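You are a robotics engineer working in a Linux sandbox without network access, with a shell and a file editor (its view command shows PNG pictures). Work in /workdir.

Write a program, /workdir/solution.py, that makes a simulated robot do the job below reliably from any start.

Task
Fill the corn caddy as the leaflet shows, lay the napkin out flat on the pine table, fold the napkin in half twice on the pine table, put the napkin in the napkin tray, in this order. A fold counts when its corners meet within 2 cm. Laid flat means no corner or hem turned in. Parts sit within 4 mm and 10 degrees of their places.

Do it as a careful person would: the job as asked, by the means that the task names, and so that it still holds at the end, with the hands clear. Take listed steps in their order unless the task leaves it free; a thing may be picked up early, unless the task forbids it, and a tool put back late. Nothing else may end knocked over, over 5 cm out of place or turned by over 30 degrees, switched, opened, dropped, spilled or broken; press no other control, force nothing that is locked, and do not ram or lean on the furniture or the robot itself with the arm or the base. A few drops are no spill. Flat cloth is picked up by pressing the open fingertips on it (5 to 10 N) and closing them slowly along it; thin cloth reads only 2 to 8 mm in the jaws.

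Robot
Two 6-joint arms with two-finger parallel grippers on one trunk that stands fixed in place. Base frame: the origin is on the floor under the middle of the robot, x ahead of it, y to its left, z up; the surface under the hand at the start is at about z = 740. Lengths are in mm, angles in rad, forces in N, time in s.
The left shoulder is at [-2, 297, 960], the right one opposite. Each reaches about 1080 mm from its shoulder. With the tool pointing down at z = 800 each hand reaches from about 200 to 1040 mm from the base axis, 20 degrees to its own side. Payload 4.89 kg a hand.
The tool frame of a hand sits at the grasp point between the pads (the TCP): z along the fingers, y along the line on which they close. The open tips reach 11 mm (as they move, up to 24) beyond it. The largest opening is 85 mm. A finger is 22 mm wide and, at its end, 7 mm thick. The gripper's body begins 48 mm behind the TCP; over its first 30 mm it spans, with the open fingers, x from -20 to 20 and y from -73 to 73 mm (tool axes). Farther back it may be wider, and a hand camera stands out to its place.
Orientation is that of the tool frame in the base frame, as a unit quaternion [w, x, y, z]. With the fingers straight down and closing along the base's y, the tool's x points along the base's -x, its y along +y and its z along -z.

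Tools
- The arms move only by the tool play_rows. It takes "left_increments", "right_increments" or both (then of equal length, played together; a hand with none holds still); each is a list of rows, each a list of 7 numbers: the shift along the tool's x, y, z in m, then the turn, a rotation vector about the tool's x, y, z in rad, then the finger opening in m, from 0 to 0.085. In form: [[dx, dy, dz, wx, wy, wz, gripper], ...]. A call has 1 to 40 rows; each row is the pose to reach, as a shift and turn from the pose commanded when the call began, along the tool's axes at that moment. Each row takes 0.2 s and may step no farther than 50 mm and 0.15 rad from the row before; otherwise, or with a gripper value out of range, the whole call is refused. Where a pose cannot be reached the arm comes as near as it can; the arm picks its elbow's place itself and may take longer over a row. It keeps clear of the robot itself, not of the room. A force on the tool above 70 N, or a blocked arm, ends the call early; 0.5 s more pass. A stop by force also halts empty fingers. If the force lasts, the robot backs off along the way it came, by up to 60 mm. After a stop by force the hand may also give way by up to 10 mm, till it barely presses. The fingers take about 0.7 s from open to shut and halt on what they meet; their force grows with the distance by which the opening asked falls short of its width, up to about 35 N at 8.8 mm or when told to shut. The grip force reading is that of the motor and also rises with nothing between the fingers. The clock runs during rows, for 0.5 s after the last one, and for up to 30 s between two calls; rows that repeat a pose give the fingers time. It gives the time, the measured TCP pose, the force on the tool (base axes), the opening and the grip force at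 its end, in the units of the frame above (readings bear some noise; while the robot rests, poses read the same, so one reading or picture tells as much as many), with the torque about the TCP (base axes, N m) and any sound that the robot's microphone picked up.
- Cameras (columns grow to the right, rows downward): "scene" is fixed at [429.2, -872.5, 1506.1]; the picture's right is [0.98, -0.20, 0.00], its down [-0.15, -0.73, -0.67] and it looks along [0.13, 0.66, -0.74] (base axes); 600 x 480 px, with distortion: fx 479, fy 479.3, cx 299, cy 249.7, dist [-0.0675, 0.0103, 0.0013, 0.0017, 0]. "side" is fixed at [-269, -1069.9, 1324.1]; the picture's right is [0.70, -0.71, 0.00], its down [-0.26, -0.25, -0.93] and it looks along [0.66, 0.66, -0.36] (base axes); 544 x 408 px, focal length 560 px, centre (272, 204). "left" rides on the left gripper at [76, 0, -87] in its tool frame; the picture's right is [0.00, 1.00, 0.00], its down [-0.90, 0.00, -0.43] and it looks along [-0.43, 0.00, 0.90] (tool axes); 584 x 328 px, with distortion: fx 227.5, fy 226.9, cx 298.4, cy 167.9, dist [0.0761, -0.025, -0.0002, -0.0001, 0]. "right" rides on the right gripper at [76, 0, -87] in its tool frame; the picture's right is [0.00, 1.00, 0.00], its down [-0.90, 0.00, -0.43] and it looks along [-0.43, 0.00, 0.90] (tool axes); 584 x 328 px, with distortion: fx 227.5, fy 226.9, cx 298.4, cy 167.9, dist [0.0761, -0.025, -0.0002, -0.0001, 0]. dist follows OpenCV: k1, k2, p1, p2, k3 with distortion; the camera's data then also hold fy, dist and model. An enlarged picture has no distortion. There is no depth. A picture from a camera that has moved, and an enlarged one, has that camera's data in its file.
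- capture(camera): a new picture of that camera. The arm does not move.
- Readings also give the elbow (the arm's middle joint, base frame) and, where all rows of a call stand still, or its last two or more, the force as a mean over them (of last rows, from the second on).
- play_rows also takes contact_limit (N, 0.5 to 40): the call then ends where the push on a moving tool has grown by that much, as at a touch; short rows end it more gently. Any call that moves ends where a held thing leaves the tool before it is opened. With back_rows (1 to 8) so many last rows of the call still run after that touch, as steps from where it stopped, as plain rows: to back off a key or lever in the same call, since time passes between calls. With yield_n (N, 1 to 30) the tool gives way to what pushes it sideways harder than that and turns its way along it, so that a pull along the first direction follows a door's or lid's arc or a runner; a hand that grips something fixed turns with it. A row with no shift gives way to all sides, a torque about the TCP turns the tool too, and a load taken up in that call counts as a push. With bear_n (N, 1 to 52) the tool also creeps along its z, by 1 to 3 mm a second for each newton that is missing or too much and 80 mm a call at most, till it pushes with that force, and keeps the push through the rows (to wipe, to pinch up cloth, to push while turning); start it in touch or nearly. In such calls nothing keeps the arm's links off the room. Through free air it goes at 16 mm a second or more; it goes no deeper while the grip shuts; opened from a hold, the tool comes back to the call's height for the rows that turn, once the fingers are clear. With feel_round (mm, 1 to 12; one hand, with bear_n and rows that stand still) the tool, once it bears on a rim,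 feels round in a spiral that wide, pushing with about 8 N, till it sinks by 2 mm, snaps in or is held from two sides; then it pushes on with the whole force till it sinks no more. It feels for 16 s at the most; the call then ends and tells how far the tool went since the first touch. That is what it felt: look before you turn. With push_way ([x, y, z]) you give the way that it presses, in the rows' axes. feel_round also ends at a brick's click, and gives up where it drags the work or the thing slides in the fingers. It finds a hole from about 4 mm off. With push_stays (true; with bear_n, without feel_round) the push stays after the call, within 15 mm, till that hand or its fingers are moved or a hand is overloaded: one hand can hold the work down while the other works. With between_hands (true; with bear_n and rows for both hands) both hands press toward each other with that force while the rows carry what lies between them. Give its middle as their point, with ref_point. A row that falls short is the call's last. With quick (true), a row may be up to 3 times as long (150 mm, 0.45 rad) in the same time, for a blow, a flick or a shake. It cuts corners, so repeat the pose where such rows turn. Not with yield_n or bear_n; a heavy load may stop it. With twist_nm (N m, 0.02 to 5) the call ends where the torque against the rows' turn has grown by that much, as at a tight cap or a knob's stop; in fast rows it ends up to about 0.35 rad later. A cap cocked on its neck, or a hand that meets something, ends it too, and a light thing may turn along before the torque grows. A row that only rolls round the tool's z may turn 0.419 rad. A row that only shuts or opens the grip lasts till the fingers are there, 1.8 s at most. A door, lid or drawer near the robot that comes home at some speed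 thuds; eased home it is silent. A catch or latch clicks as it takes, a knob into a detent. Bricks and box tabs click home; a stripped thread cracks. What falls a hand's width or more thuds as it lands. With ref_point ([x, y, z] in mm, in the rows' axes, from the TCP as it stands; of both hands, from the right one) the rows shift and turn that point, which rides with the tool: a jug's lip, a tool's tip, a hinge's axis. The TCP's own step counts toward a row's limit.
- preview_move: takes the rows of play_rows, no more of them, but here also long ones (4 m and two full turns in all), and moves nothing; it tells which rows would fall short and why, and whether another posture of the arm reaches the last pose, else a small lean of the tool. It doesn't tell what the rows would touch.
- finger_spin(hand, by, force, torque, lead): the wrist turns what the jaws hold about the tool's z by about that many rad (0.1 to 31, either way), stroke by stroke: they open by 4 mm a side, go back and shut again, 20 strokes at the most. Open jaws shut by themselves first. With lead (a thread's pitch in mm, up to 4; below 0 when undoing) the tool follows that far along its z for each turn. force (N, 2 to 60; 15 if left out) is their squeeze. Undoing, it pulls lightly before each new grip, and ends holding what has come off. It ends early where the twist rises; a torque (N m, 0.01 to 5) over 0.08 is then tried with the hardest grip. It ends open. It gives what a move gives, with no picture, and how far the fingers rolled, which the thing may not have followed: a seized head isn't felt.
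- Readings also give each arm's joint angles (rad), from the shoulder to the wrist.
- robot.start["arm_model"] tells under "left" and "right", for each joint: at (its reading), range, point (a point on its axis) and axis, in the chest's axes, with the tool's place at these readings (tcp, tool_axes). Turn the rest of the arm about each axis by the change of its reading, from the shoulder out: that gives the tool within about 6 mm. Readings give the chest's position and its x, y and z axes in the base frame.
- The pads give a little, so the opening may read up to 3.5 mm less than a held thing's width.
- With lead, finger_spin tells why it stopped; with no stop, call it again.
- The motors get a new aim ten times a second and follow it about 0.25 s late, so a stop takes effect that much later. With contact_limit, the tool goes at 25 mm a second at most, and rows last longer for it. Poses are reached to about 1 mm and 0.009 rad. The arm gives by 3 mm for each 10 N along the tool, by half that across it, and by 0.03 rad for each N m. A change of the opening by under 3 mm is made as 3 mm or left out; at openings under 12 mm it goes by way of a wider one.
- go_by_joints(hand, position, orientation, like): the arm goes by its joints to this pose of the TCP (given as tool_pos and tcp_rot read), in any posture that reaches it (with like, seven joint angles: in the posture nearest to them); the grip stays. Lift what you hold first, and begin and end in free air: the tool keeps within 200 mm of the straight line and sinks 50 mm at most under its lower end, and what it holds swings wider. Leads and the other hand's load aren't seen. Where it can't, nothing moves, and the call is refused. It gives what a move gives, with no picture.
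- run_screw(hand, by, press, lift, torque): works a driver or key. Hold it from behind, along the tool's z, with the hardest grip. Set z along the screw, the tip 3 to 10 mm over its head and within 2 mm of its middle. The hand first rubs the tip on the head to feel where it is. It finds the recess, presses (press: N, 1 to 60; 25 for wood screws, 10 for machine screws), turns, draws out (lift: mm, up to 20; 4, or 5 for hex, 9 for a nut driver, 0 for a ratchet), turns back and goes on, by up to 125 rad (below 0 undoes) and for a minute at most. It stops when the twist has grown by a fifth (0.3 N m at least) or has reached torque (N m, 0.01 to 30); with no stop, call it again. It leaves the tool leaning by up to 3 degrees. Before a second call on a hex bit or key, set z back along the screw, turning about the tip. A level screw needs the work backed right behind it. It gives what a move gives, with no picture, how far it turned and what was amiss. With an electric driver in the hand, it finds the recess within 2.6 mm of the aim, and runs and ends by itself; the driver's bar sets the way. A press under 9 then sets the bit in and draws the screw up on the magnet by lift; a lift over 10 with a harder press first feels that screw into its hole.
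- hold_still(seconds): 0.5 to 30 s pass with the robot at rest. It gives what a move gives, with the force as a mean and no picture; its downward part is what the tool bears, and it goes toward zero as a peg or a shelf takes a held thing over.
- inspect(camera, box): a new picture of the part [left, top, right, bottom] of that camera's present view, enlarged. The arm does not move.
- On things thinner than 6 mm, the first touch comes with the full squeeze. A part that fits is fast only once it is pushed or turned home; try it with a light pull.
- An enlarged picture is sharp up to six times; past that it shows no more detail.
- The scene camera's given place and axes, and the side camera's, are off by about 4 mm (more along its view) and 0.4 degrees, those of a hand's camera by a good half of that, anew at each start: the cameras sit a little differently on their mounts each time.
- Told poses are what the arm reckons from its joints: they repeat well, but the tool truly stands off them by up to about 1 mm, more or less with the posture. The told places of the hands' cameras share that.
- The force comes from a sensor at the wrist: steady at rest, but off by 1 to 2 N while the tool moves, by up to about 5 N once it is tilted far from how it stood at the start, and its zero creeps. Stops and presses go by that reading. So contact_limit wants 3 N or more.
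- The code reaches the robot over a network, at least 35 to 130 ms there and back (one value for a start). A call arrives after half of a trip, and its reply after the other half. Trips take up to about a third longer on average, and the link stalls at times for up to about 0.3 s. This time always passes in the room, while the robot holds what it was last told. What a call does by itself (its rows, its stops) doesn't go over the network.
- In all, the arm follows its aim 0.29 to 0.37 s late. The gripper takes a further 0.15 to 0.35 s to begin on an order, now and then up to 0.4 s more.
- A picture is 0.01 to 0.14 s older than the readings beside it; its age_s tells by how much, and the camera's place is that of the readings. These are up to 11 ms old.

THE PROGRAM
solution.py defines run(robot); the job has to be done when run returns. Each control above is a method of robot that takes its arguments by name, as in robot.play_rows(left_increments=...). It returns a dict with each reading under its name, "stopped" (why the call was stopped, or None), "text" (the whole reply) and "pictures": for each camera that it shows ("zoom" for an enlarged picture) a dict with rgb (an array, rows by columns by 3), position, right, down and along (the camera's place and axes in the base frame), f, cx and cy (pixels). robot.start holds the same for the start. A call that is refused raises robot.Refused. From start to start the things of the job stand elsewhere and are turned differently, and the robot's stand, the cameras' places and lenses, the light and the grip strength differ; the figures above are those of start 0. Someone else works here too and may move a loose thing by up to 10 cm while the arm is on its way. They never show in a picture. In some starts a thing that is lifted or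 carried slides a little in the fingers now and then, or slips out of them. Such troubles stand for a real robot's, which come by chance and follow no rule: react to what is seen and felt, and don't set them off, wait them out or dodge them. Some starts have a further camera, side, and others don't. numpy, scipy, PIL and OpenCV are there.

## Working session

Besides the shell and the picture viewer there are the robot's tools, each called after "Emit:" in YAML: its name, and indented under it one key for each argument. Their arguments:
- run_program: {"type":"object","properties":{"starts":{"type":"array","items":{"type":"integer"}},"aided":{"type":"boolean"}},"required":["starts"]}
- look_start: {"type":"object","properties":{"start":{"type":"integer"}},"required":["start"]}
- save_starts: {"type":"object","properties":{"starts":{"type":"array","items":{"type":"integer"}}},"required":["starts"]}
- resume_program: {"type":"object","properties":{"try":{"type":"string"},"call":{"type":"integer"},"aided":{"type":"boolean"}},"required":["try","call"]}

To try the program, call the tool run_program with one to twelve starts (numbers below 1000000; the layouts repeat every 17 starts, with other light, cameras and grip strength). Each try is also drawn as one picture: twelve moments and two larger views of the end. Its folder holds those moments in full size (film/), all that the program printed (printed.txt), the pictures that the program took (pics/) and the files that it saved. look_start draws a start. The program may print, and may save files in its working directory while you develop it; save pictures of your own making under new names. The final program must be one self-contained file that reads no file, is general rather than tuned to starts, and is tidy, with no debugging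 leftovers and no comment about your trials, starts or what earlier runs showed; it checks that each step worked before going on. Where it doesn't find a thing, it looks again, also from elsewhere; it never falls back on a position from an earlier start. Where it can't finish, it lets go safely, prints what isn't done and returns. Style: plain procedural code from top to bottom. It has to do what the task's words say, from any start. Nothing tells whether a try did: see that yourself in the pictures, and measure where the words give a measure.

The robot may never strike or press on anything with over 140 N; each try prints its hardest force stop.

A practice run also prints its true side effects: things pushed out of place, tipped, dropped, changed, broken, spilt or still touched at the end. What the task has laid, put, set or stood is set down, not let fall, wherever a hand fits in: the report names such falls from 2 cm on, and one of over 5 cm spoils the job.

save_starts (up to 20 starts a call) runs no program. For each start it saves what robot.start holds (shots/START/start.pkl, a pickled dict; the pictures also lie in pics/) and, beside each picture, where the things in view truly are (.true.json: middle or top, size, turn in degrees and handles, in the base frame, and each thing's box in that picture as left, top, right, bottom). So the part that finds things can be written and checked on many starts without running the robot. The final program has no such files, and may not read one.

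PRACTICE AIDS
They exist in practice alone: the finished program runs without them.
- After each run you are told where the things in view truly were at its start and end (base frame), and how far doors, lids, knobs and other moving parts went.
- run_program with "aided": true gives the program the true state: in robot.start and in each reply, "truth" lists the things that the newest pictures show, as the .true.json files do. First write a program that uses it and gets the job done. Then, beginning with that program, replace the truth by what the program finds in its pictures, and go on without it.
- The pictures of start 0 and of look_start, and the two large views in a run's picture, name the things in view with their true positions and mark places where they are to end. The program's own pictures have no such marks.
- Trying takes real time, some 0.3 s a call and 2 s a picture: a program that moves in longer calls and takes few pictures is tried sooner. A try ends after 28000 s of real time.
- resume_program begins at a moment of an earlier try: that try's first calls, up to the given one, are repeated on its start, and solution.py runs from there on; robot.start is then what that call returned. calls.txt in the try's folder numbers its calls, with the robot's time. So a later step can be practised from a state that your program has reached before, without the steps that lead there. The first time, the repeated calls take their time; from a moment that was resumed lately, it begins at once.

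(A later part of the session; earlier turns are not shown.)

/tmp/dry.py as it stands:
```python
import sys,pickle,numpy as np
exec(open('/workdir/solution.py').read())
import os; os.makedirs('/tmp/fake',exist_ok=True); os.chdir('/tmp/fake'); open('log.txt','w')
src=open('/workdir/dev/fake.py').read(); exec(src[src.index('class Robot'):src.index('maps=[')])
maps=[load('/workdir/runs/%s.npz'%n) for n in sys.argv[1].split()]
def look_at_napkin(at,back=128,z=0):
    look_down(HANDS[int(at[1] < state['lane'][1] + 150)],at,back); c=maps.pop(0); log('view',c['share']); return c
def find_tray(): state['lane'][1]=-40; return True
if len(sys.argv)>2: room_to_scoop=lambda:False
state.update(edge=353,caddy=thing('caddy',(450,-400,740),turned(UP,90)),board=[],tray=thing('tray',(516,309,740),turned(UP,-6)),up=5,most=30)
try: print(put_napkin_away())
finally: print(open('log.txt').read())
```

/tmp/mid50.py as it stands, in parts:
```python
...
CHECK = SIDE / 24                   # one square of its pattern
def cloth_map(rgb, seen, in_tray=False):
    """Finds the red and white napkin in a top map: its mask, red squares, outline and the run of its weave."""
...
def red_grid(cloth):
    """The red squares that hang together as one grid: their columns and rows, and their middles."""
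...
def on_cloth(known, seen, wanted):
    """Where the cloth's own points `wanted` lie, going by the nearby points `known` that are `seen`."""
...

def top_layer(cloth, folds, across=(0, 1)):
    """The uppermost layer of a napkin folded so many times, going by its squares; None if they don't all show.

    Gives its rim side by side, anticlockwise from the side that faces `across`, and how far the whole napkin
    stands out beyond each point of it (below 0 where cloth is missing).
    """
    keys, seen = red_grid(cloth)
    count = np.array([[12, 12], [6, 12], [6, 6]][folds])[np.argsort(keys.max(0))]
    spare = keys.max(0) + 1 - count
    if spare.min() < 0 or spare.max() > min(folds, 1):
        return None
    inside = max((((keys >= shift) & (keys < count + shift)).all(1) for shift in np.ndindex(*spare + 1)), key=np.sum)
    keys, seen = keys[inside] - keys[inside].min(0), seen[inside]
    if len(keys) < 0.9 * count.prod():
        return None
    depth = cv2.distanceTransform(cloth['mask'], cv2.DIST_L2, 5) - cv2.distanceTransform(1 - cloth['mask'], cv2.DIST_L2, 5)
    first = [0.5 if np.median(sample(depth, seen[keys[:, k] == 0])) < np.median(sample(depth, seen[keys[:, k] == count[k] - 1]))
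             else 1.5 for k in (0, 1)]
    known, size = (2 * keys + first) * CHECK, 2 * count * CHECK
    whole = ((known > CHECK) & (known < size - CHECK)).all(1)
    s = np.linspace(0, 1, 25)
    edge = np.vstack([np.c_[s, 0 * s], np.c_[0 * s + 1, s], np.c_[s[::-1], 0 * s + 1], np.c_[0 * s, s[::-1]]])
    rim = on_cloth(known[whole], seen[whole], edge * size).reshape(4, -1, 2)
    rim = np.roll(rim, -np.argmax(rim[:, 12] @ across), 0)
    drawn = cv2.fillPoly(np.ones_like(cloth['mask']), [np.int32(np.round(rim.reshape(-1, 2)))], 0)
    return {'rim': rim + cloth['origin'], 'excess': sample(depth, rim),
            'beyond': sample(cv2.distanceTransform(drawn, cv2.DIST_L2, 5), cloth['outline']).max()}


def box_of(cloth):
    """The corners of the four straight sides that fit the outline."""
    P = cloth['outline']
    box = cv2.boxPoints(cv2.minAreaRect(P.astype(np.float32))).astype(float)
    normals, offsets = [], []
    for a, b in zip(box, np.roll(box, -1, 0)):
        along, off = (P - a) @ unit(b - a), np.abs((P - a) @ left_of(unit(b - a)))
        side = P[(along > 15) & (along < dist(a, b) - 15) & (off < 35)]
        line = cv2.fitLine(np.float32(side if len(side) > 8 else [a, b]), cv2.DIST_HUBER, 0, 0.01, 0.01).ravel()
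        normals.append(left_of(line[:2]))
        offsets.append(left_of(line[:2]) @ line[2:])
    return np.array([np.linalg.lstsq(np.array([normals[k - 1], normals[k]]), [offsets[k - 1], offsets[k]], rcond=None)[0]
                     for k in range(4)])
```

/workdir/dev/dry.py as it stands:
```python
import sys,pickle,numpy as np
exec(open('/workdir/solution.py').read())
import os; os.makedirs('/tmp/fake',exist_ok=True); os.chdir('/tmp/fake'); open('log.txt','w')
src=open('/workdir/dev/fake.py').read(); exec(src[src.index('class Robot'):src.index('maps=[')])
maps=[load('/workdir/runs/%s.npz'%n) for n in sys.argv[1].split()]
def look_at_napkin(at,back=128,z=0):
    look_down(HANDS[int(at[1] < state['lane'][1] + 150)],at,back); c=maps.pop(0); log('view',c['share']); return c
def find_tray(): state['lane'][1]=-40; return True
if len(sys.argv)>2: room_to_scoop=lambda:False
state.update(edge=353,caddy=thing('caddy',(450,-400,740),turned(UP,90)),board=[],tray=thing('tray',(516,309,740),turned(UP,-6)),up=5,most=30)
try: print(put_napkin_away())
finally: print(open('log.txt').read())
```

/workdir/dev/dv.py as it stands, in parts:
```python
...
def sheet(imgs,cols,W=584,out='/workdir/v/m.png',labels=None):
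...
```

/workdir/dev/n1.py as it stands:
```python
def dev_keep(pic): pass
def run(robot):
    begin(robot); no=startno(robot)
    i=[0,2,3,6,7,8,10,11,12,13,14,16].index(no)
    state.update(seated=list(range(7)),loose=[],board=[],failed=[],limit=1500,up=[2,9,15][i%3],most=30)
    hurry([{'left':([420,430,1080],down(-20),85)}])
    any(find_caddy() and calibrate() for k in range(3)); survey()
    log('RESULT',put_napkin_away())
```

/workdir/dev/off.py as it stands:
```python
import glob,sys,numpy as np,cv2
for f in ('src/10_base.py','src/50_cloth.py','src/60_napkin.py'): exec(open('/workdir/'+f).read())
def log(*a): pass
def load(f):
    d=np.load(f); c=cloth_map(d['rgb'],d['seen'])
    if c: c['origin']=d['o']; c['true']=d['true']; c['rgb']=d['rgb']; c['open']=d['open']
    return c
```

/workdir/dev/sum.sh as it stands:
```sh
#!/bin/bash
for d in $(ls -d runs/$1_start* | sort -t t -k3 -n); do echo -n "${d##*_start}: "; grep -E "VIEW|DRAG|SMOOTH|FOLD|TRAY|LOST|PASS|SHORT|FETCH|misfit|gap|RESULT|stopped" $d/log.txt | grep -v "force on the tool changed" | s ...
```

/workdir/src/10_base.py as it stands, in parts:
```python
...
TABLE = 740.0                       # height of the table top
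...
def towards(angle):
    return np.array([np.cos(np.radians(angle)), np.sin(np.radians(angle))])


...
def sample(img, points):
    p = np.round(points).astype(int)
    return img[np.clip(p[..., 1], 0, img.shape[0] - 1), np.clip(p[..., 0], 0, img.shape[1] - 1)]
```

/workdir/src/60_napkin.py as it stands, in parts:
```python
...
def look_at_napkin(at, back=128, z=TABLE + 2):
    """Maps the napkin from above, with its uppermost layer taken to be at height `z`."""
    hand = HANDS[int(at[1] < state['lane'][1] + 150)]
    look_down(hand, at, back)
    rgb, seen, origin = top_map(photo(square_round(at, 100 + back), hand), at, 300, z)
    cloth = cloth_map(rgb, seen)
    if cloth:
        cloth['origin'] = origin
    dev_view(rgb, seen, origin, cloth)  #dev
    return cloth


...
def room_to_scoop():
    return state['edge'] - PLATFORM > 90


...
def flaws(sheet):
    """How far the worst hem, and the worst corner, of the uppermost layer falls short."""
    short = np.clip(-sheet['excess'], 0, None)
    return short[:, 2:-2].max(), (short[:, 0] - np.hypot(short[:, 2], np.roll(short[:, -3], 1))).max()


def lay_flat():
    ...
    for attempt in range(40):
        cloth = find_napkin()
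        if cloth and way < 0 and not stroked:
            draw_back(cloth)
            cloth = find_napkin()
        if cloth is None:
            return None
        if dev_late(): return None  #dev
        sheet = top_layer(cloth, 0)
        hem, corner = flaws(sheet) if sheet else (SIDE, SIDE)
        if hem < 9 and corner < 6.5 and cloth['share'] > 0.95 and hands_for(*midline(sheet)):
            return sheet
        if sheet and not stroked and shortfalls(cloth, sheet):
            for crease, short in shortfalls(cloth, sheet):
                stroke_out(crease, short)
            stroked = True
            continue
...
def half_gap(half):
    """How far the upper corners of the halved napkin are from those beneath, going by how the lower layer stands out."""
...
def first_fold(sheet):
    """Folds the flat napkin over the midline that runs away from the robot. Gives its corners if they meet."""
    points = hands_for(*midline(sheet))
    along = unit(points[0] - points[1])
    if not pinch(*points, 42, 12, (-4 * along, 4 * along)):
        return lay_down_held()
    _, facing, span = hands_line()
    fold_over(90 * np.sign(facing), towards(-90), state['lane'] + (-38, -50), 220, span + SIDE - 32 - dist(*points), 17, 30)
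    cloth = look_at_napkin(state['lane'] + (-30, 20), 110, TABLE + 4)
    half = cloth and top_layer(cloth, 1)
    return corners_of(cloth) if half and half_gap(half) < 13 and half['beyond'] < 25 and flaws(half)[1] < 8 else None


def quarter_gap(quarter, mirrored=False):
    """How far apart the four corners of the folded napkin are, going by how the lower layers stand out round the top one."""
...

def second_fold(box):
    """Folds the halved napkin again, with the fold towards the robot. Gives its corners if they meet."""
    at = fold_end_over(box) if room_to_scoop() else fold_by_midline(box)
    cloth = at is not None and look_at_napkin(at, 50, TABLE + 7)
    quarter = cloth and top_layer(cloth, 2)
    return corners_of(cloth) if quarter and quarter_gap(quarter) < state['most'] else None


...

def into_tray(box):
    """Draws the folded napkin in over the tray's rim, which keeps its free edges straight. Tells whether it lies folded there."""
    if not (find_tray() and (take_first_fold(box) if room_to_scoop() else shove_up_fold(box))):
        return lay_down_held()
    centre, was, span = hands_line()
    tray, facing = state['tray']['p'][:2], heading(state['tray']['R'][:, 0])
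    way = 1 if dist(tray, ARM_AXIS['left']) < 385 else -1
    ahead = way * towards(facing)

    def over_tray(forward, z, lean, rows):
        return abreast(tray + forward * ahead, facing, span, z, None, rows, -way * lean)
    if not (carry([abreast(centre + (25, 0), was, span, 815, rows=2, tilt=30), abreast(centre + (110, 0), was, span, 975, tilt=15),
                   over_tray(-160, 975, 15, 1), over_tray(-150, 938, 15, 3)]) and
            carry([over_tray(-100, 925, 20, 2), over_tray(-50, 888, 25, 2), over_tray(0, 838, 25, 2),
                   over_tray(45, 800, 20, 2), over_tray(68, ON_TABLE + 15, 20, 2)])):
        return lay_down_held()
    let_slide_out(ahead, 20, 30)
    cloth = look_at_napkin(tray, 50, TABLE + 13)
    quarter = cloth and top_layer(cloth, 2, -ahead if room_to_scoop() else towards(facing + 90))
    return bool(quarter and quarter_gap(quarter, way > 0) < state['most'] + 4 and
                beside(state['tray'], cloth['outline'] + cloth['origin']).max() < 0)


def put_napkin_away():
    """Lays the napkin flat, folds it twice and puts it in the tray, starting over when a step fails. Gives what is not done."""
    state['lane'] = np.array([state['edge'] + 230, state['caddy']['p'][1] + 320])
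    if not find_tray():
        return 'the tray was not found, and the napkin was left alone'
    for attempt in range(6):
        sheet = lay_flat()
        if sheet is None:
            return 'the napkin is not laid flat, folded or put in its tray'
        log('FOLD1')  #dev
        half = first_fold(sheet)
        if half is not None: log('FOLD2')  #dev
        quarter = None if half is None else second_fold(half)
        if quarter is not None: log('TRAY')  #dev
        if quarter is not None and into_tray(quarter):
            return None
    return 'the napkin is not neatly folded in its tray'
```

View /workdir/v/m.png

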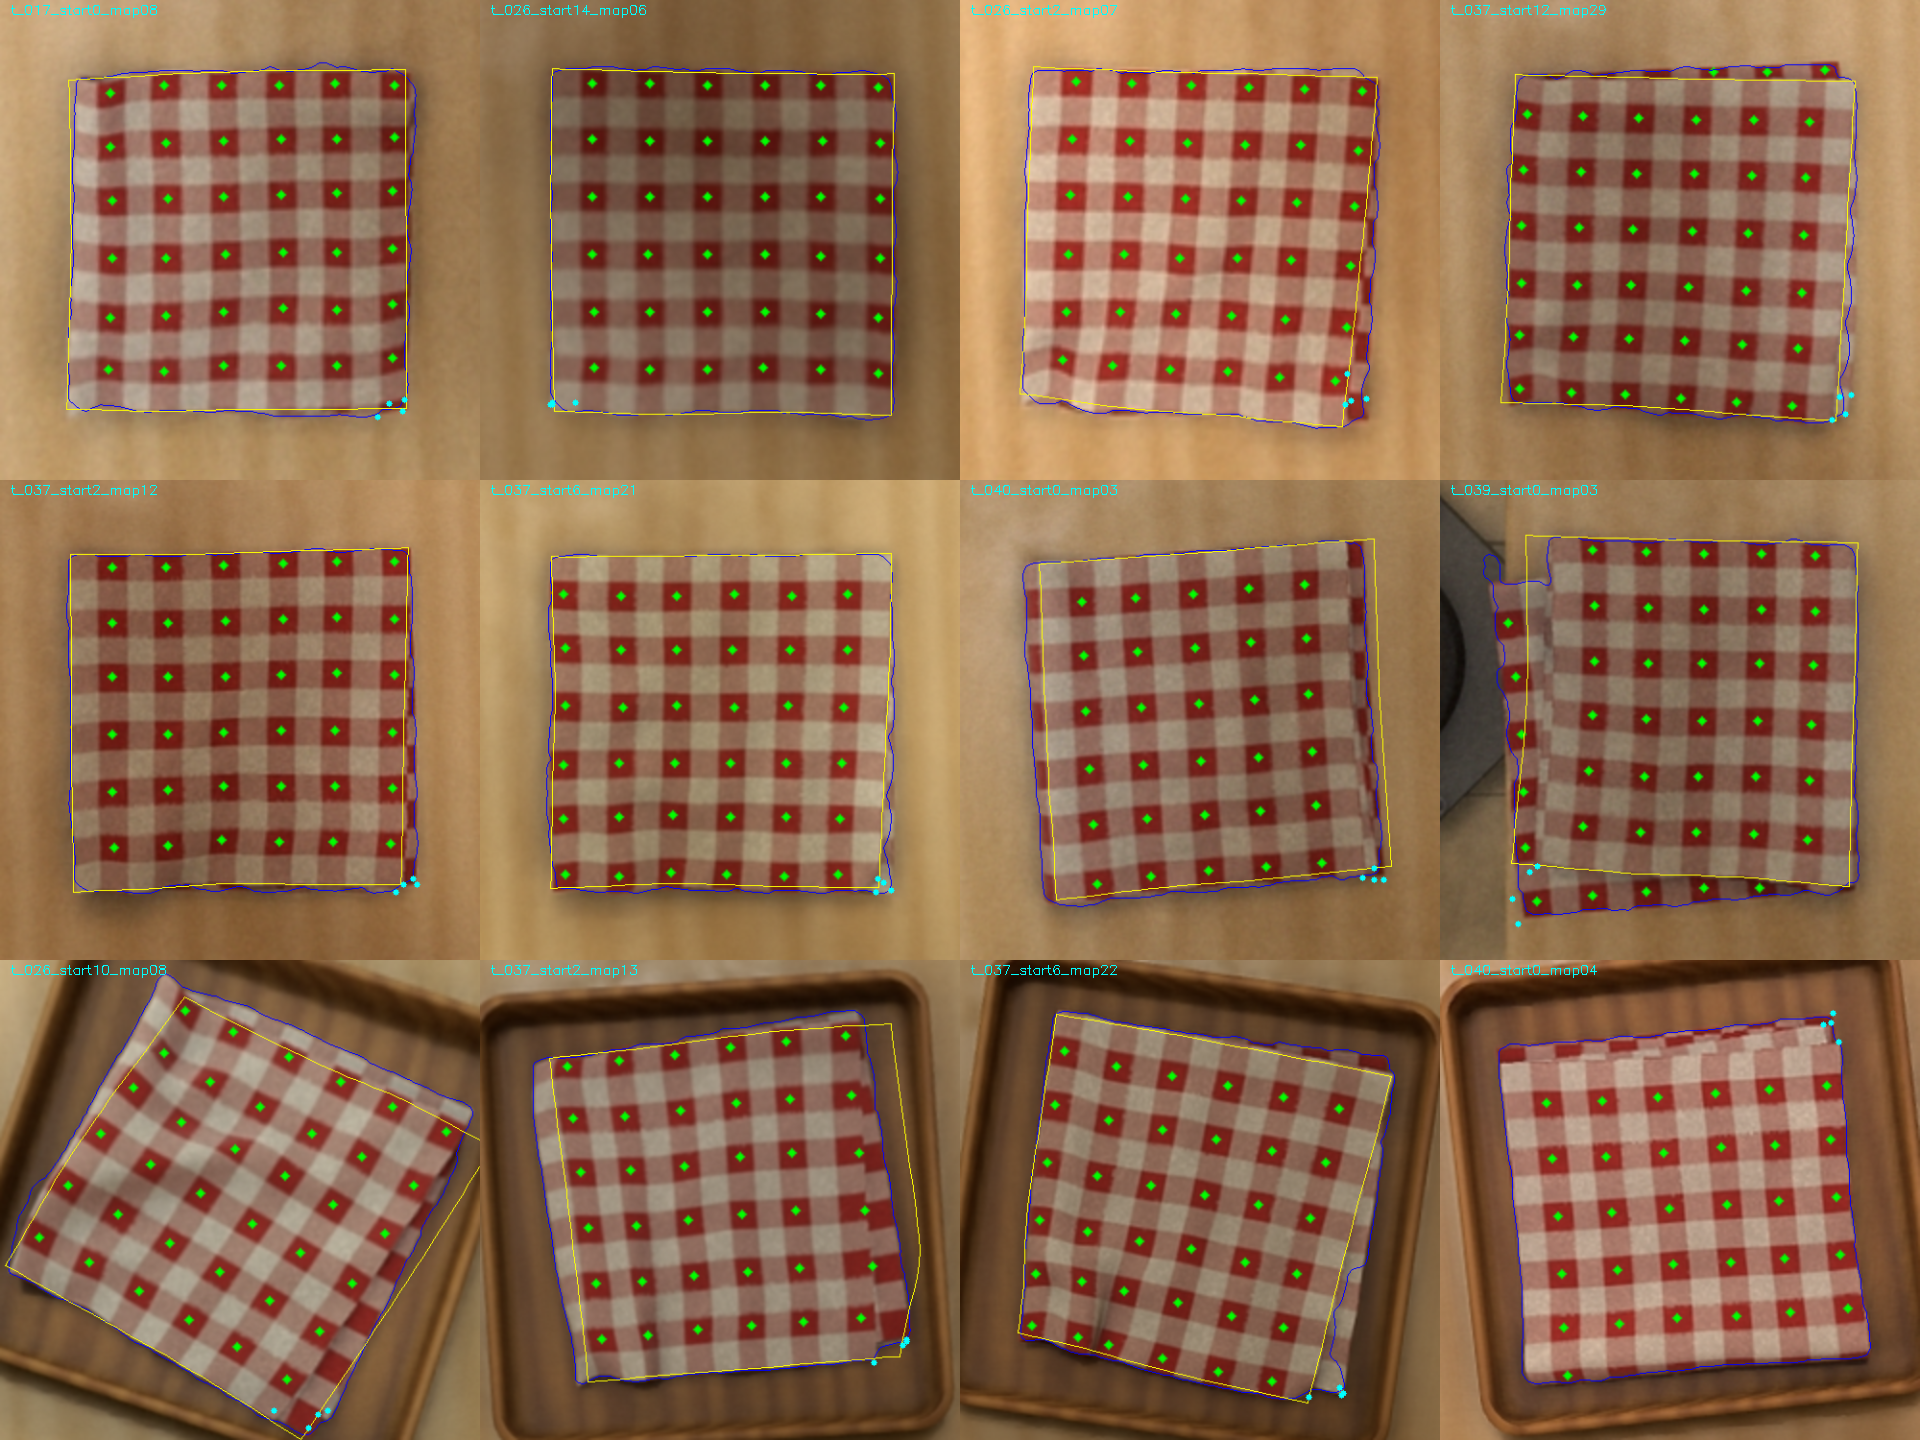

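```bash
cd /workdir; python3 - <<'E'
s=open('/tmp/mid50.py').read()
old=s[s.index("def top_layer"):s.index("def box_of")]
new='''def top_layer(cloth, folds=0, red_corner=None, across=(0, 1)):
    """The uppermost layer of a napkin folded so many times, going by its squares; None if they don't all show.

    Gives its rim side by side, anticlockwise from the side that faces `across`, and how far the whole napkin stands out
    beyond each point of it (below 0 where cloth is missing). One corner of a layer is red: knowing which tells it from those beneath.
    """
    keys, seen = red_grid(cloth)
    extent = keys.max(0) + 1
    count = np.array([[12, 12], [6, 12], [6, 6]][folds])[np.argsort(np.argsort(extent))]
    if (np.abs(extent - count) > (folds > 0)).any():
        return None
    to_checks = np.linalg.lstsq(np.c_[seen, np.ones(len(seen))], 2.0 * keys, rcond=None)[0]
    centring = count - 0.5 - np.percentile(cloth['outline'] @ to_checks[:2] + to_checks[2], [12, 88], axis=0).mean(0)
    odd = np.round(centring) % 2 if red_corner is None else 1.0 * (red_corner @ to_checks[:2] > 0)
    known, size = (2 * (keys + np.round((centring - odd) / 2)) + odd + 0.5) * CHECK, 2 * count * CHECK
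    whole = ((known > CHECK) & (known < size - CHECK)).all(1)
    if whole.sum() < 0.9 * (count - 1).prod():
        return None
    s = np.linspace(0, 1, 25)
    edge = np.vstack([np.c_[s, 0 * s], np.c_[0 * s + 1, s], np.c_[s[::-1], 0 * s + 1], np.c_[0 * s, s[::-1]]])
    rim = on_cloth(known[whole], seen[whole], edge * size).reshape(4, -1, 2)
    rim = np.roll(rim, -np.argmax(rim[:, 12] @ across), 0)
    depth = cv2.distanceTransform(cloth['mask'], cv2.DIST_L2, 5) - cv2.distanceTransform(1 - cloth['mask'], cv2.DIST_L2, 5)
    drawn = cv2.fillPoly(np.ones_like(cloth['mask']), [np.int32(np.round(rim.reshape(-1, 2)))], 0)
    return {'rim': rim + cloth['origin'], 'excess': sample(depth, rim), 'red_corner': np.sign(to_checks[:2] @ (2 * odd - 1)),
            'beyond': sample(cv2.distanceTransform(drawn, cv2.DIST_L2, 5), cloth['outline']).max()}


'''
open('src/50_cloth.py','w').write(s.replace(old,new))
s=open('src/60_napkin.py').read()
s=s.replace("sheet = top_layer(cloth, 0)","sheet = top_layer(cloth)")
s=s.replace("half = cloth and top_layer(cloth, 1)","half = cloth and top_layer(cloth, 1, sheet['red_corner'])")
s=s.replace("def second_fold(box):","def second_fold(box, red_corner):").replace("quarter = cloth and top_layer(cloth, 2)\n","quarter = cloth and top_layer(cloth, 2, -red_corner if room_to_scoop() else red_corner)\n")
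s=s.replace("def into_tray(box):","def into_tray(box, red_corner):")
s=s.replace("""    cloth = look_at_napkin(tray, 50, TABLE + 13)
    quarter = cloth and top_layer(cloth, 2, -ahead if room_to_scoop() else towards(facing + 90))
""","""    (x, y), side = red_corner, towards(facing + 90)
    red_corner, hems_side = (y * ahead + x * side, -ahead) if room_to_scoop() else (-x * ahead + y * side, side)
    cloth = look_at_napkin(tray, 50, TABLE + 13)
    quarter = cloth and top_layer(cloth, 2, red_corner, hems_side)
""")
s=s.replace("second_fold(half)","second_fold(half, sheet['red_corner'])").replace("into_tray(quarter):","into_tray(quarter, sheet['red_corner']):")
s=s.replace("cloth = cloth_map(rgb, seen)","cloth = cloth_map(rgb, seen, z > TABLE + 10)")
open('src/60_napkin.py','w').write(s)
E
cat > /tmp/a.py <<'E'
exec(open('/workdir/dev/off.py').read())
def log(*a): print(*a)
def load(f,t=False):
    d=np.load('/workdir/runs/'+f+'.npz'); c=cloth_map(d['rgb'],d['seen'],t)
    if c: c['origin']=d['o']; c['true']=d['true']; c['rgb']=d['rgb']; c['open']=d['open']
    return c
import os
print(sorted(os.listdir('/workdir/runs/040_start0')))
s=top_layer(load('040_start0/map01')) if load('040_start0/map01')['share']>.9 else top_layer(load('037_start0/map03')); print(s['red_corner'],flaws(s))
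rc=s['red_corner']
h=top_layer(load('040_start0/map02'),1,rc); print(h['red_corner'],half_gap(h), top_layer(load('040_start0/map02'),1)['red_corner'])
c=load('040_start0/map03'); q=top_layer(c,2,-rc); print(quarter_gap(q)); print(q['excess'].round())
c=load('040_start0/map04',True); ahead=-towards(-6); side=towards(84); x,y=rc
q=top_layer(c,2,y*ahead+x*side,-ahead); print(q and quarter_gap(q)); print(q['excess'].round(), q['rim'][:,0].round(), c['true'].round())
E
python3 /tmp/a.py
```

```text
['calls.txt', 'film', 'film.png', 'log.txt', 'map01.npz', 'map02.npz', 'map03.npz', 'map04.npz', 'p01_hang.jpg', 'p02_under.jpg', 'p03_faces.jpg', 'p04_facesR.jpg', 'p05_over.jpg', 'p06_under.jpg', 'p07_faces.jpg', 'p08_facesR.jpg', 'p09_thang.jpg', 'p10_in.jpg', 'pics', 'printed.txt', 'solution.py']
[ 1. -1.] (np.float32(2.0), np.float32(2.5969))
gap [6. 2.] [5. 3.]
[ 1. -1.] 6.3245554 [ 1. -1.]
gap [12. -8.  4.  1. 11. 13.]
13.048848
[[ 4.  4.  3.  3.  4.  3.  3.  5.  4.  3.  4.  5.  5.  4.  3.  5.  5.  4.
   3.  4.  5.  5.  3. -2. -8.]
 [-8. -8. -7. -8. -7. -8. -8. -8. -7. -8. -7. -7. -7. -7. -6. -7. -6. -4.
  -5. -6. -6. -6. -6. -5. -6.]
 [-6.  1.  1.  2.  1.  1.  1.  2.  1.  1.  2.  2.  1.  2.  2.  2.  1.  1.
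   2.  1.  1.  1.  1.  2. -1.]
 [-1.  6. 10. 10.  9. 10.  9.  9.  9. 10.  9.  9.  9. 11.  9. 10.  9. 11.
  10. 10. 10. 12. 10.  9.  4.]]
gap [ 16. -11.   3.   3.  16.  17.]
17.464249
[[  3.   4.   3.   2.   2.   3.   2.   2.   1.   3.   1.   2.   2.   3.
    2.   2.   2.   4.   3.   4.   4.   4.   2.  -5. -12.]
 [-12. -11. -12. -12. -11. -11. -11. -10. -11. -11. -11. -11. -10. -10.
   -9. -10.  -9.  -8.  -7.  -7.  -7.  -7.  -8.  -7.  -9.]
 [ -9.  -2.   2.   2.   2.   1.   1.   1.   1.   1.   1.   2.   1.   2.
    2.   2.   2.   2.   2.   3.   3.   3.   3.   2.   3.]
 [  3.   9.  10.  10.  11.  11.  11.  11.  12.  13.  11.  12.  12.  13.
   12.  13.  14.  15.  14.  14.  16.  16.  15.   9.   3.]] [[592. 235.]
 [609. 409.]
 [431. 419.]
 [419. 245.]] [[591. 218. 749.]
 [594. 233. 752.]
 [586. 224. 753.]
 [590. 223. 749.]]
```

```bash
cd /workdir; python3 - <<'E'
s=open('src/60_napkin.py').read()
s=s.replace("(y * ahead + x * side, -ahead) if room_to_scoop() else (-x * ahead + y * side, side)","(y * ahead - way * x * side, -ahead) if room_to_scoop() else (way * x * ahead + y * side, side)")
open('src/60_napkin.py','w').write(s)
E
sed -i 's/|PASS|/|PASS|TURN|STROKE|/; s/s\/PASS.\*True, False/s\/TURN.*\/TURN\/; s\/PASS.*True, False/' dev/sum.sh
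./build.sh src/*.py dev/devtools.py dev/caddytools.py dev/n1.py; python3 dev/names.py; python3 dev/dry.py "040_start0/map01 040_start0/map02 040_start0/map03 040_start0/map04" 2>&1 | tail -30; python3 dev/dry.py "037_start0/map01 037_start0/map02 037_start0/map03 037_start7/map15 037_start7/map15 043_start0/map02 040_start0/map02 040_start0/map03 040_start0/map04" x 2>&1 | tail -12; cat dev/sum.sh
```

```text
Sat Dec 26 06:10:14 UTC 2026
twice dev_keep
undefined glob 2049
unused ['optimize', 'on_plane', 'fill_caddy', 'shot', 'scene_shot', 'corner_shots', 'resumed', 'tray_view', 'counter', 'scene', 'rel', 'dev_save']
None
1.9 view 0.9813052965681412
1.9 FOLD1
7.1 pinch 0 [[386,-38,769],[704,-31,769]] [2.5, 2.5]
17.1 view 0.4956635588176949
17.1 gap [6. 2.] [5. 3.]
17.1 FOLD2
24.9 under [[379,60,739],[379,-87,739]] [np.float64(85.0), np.float64(85.0)]
28.4 faces [[348,60,773],[348,-87,773]] [2.5, 2.5]
36.3 view 0.24968855385836145
36.3 gap [12. -8.  4.  1. 11. 13.]
36.3 TRAY
45.9 under [[379,68,744],[379,-66,744]] [np.float64(85.0), np.float64(85.0)]
49.4 faces [[348,68,773],[348,-66,773]] [2.5, 2.5]
60.8 view 0.26711366792303115
60.8 gap [16. -3.  4.  3. 16. 18.]


Traceback (most recent call last):
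  File "/workdir/dev/dry.py", line 11, in <module>
    try: print(put_napkin_away())
               ~~~~~~~~~~~~~~~^^
  File "<string>", line 1967, in put_napkin_away
  File "<string>", line 1779, in lay_flat
  File "<string>", line 1415, in find_napkin
  File "/workdir/dev/dry.py", line 7, in look_at_napkin
    look_down(HANDS[int(at[1] < state['lane'][1] + 150)],at,back); c=maps.pop(0); log('view',c['share']); return c
                                                                     ~~~~~~~~^^^
IndexError: pop from empty list
#!/bin/bash
for d in $(ls -d runs/$1_start* | sort -t t -k3 -n); do echo -n "${d##*_start}: "; grep -E "VIEW|DRAG|SMOOTH|FOLD|TRAY|LOST|PASS|TURN|STROKE|SHORT|FETCH|misfit|gap|RESULT|stopped" $d/log.txt | grep -v "force on the tool changed" | sed -E 's/^[0-9.]+ //; s/VIEW //; s/ +real [0-9]+//; s/stopped play_rows stopped in row [0-9]+//; s/the held thing.*/slip/; s/TURN.*/TURN/; s/PASS.*True, False.*/PW/; s/PASS.*True.$/PH/; s/PASS.*/P/; s/LOST.*/LOST/; s/FETCH.*/FETCH/; s/\.( |\])/\1/g; s/ +/ /g; s/\[ /[/' | cut -c1-75 | tr '\n' '|'; tail -1 $d/log.txt | cut -d' ' -f1 | tr '\n' ' '; grep -o 'real [0-9]*' $d/log.txt | tail -1; done
```

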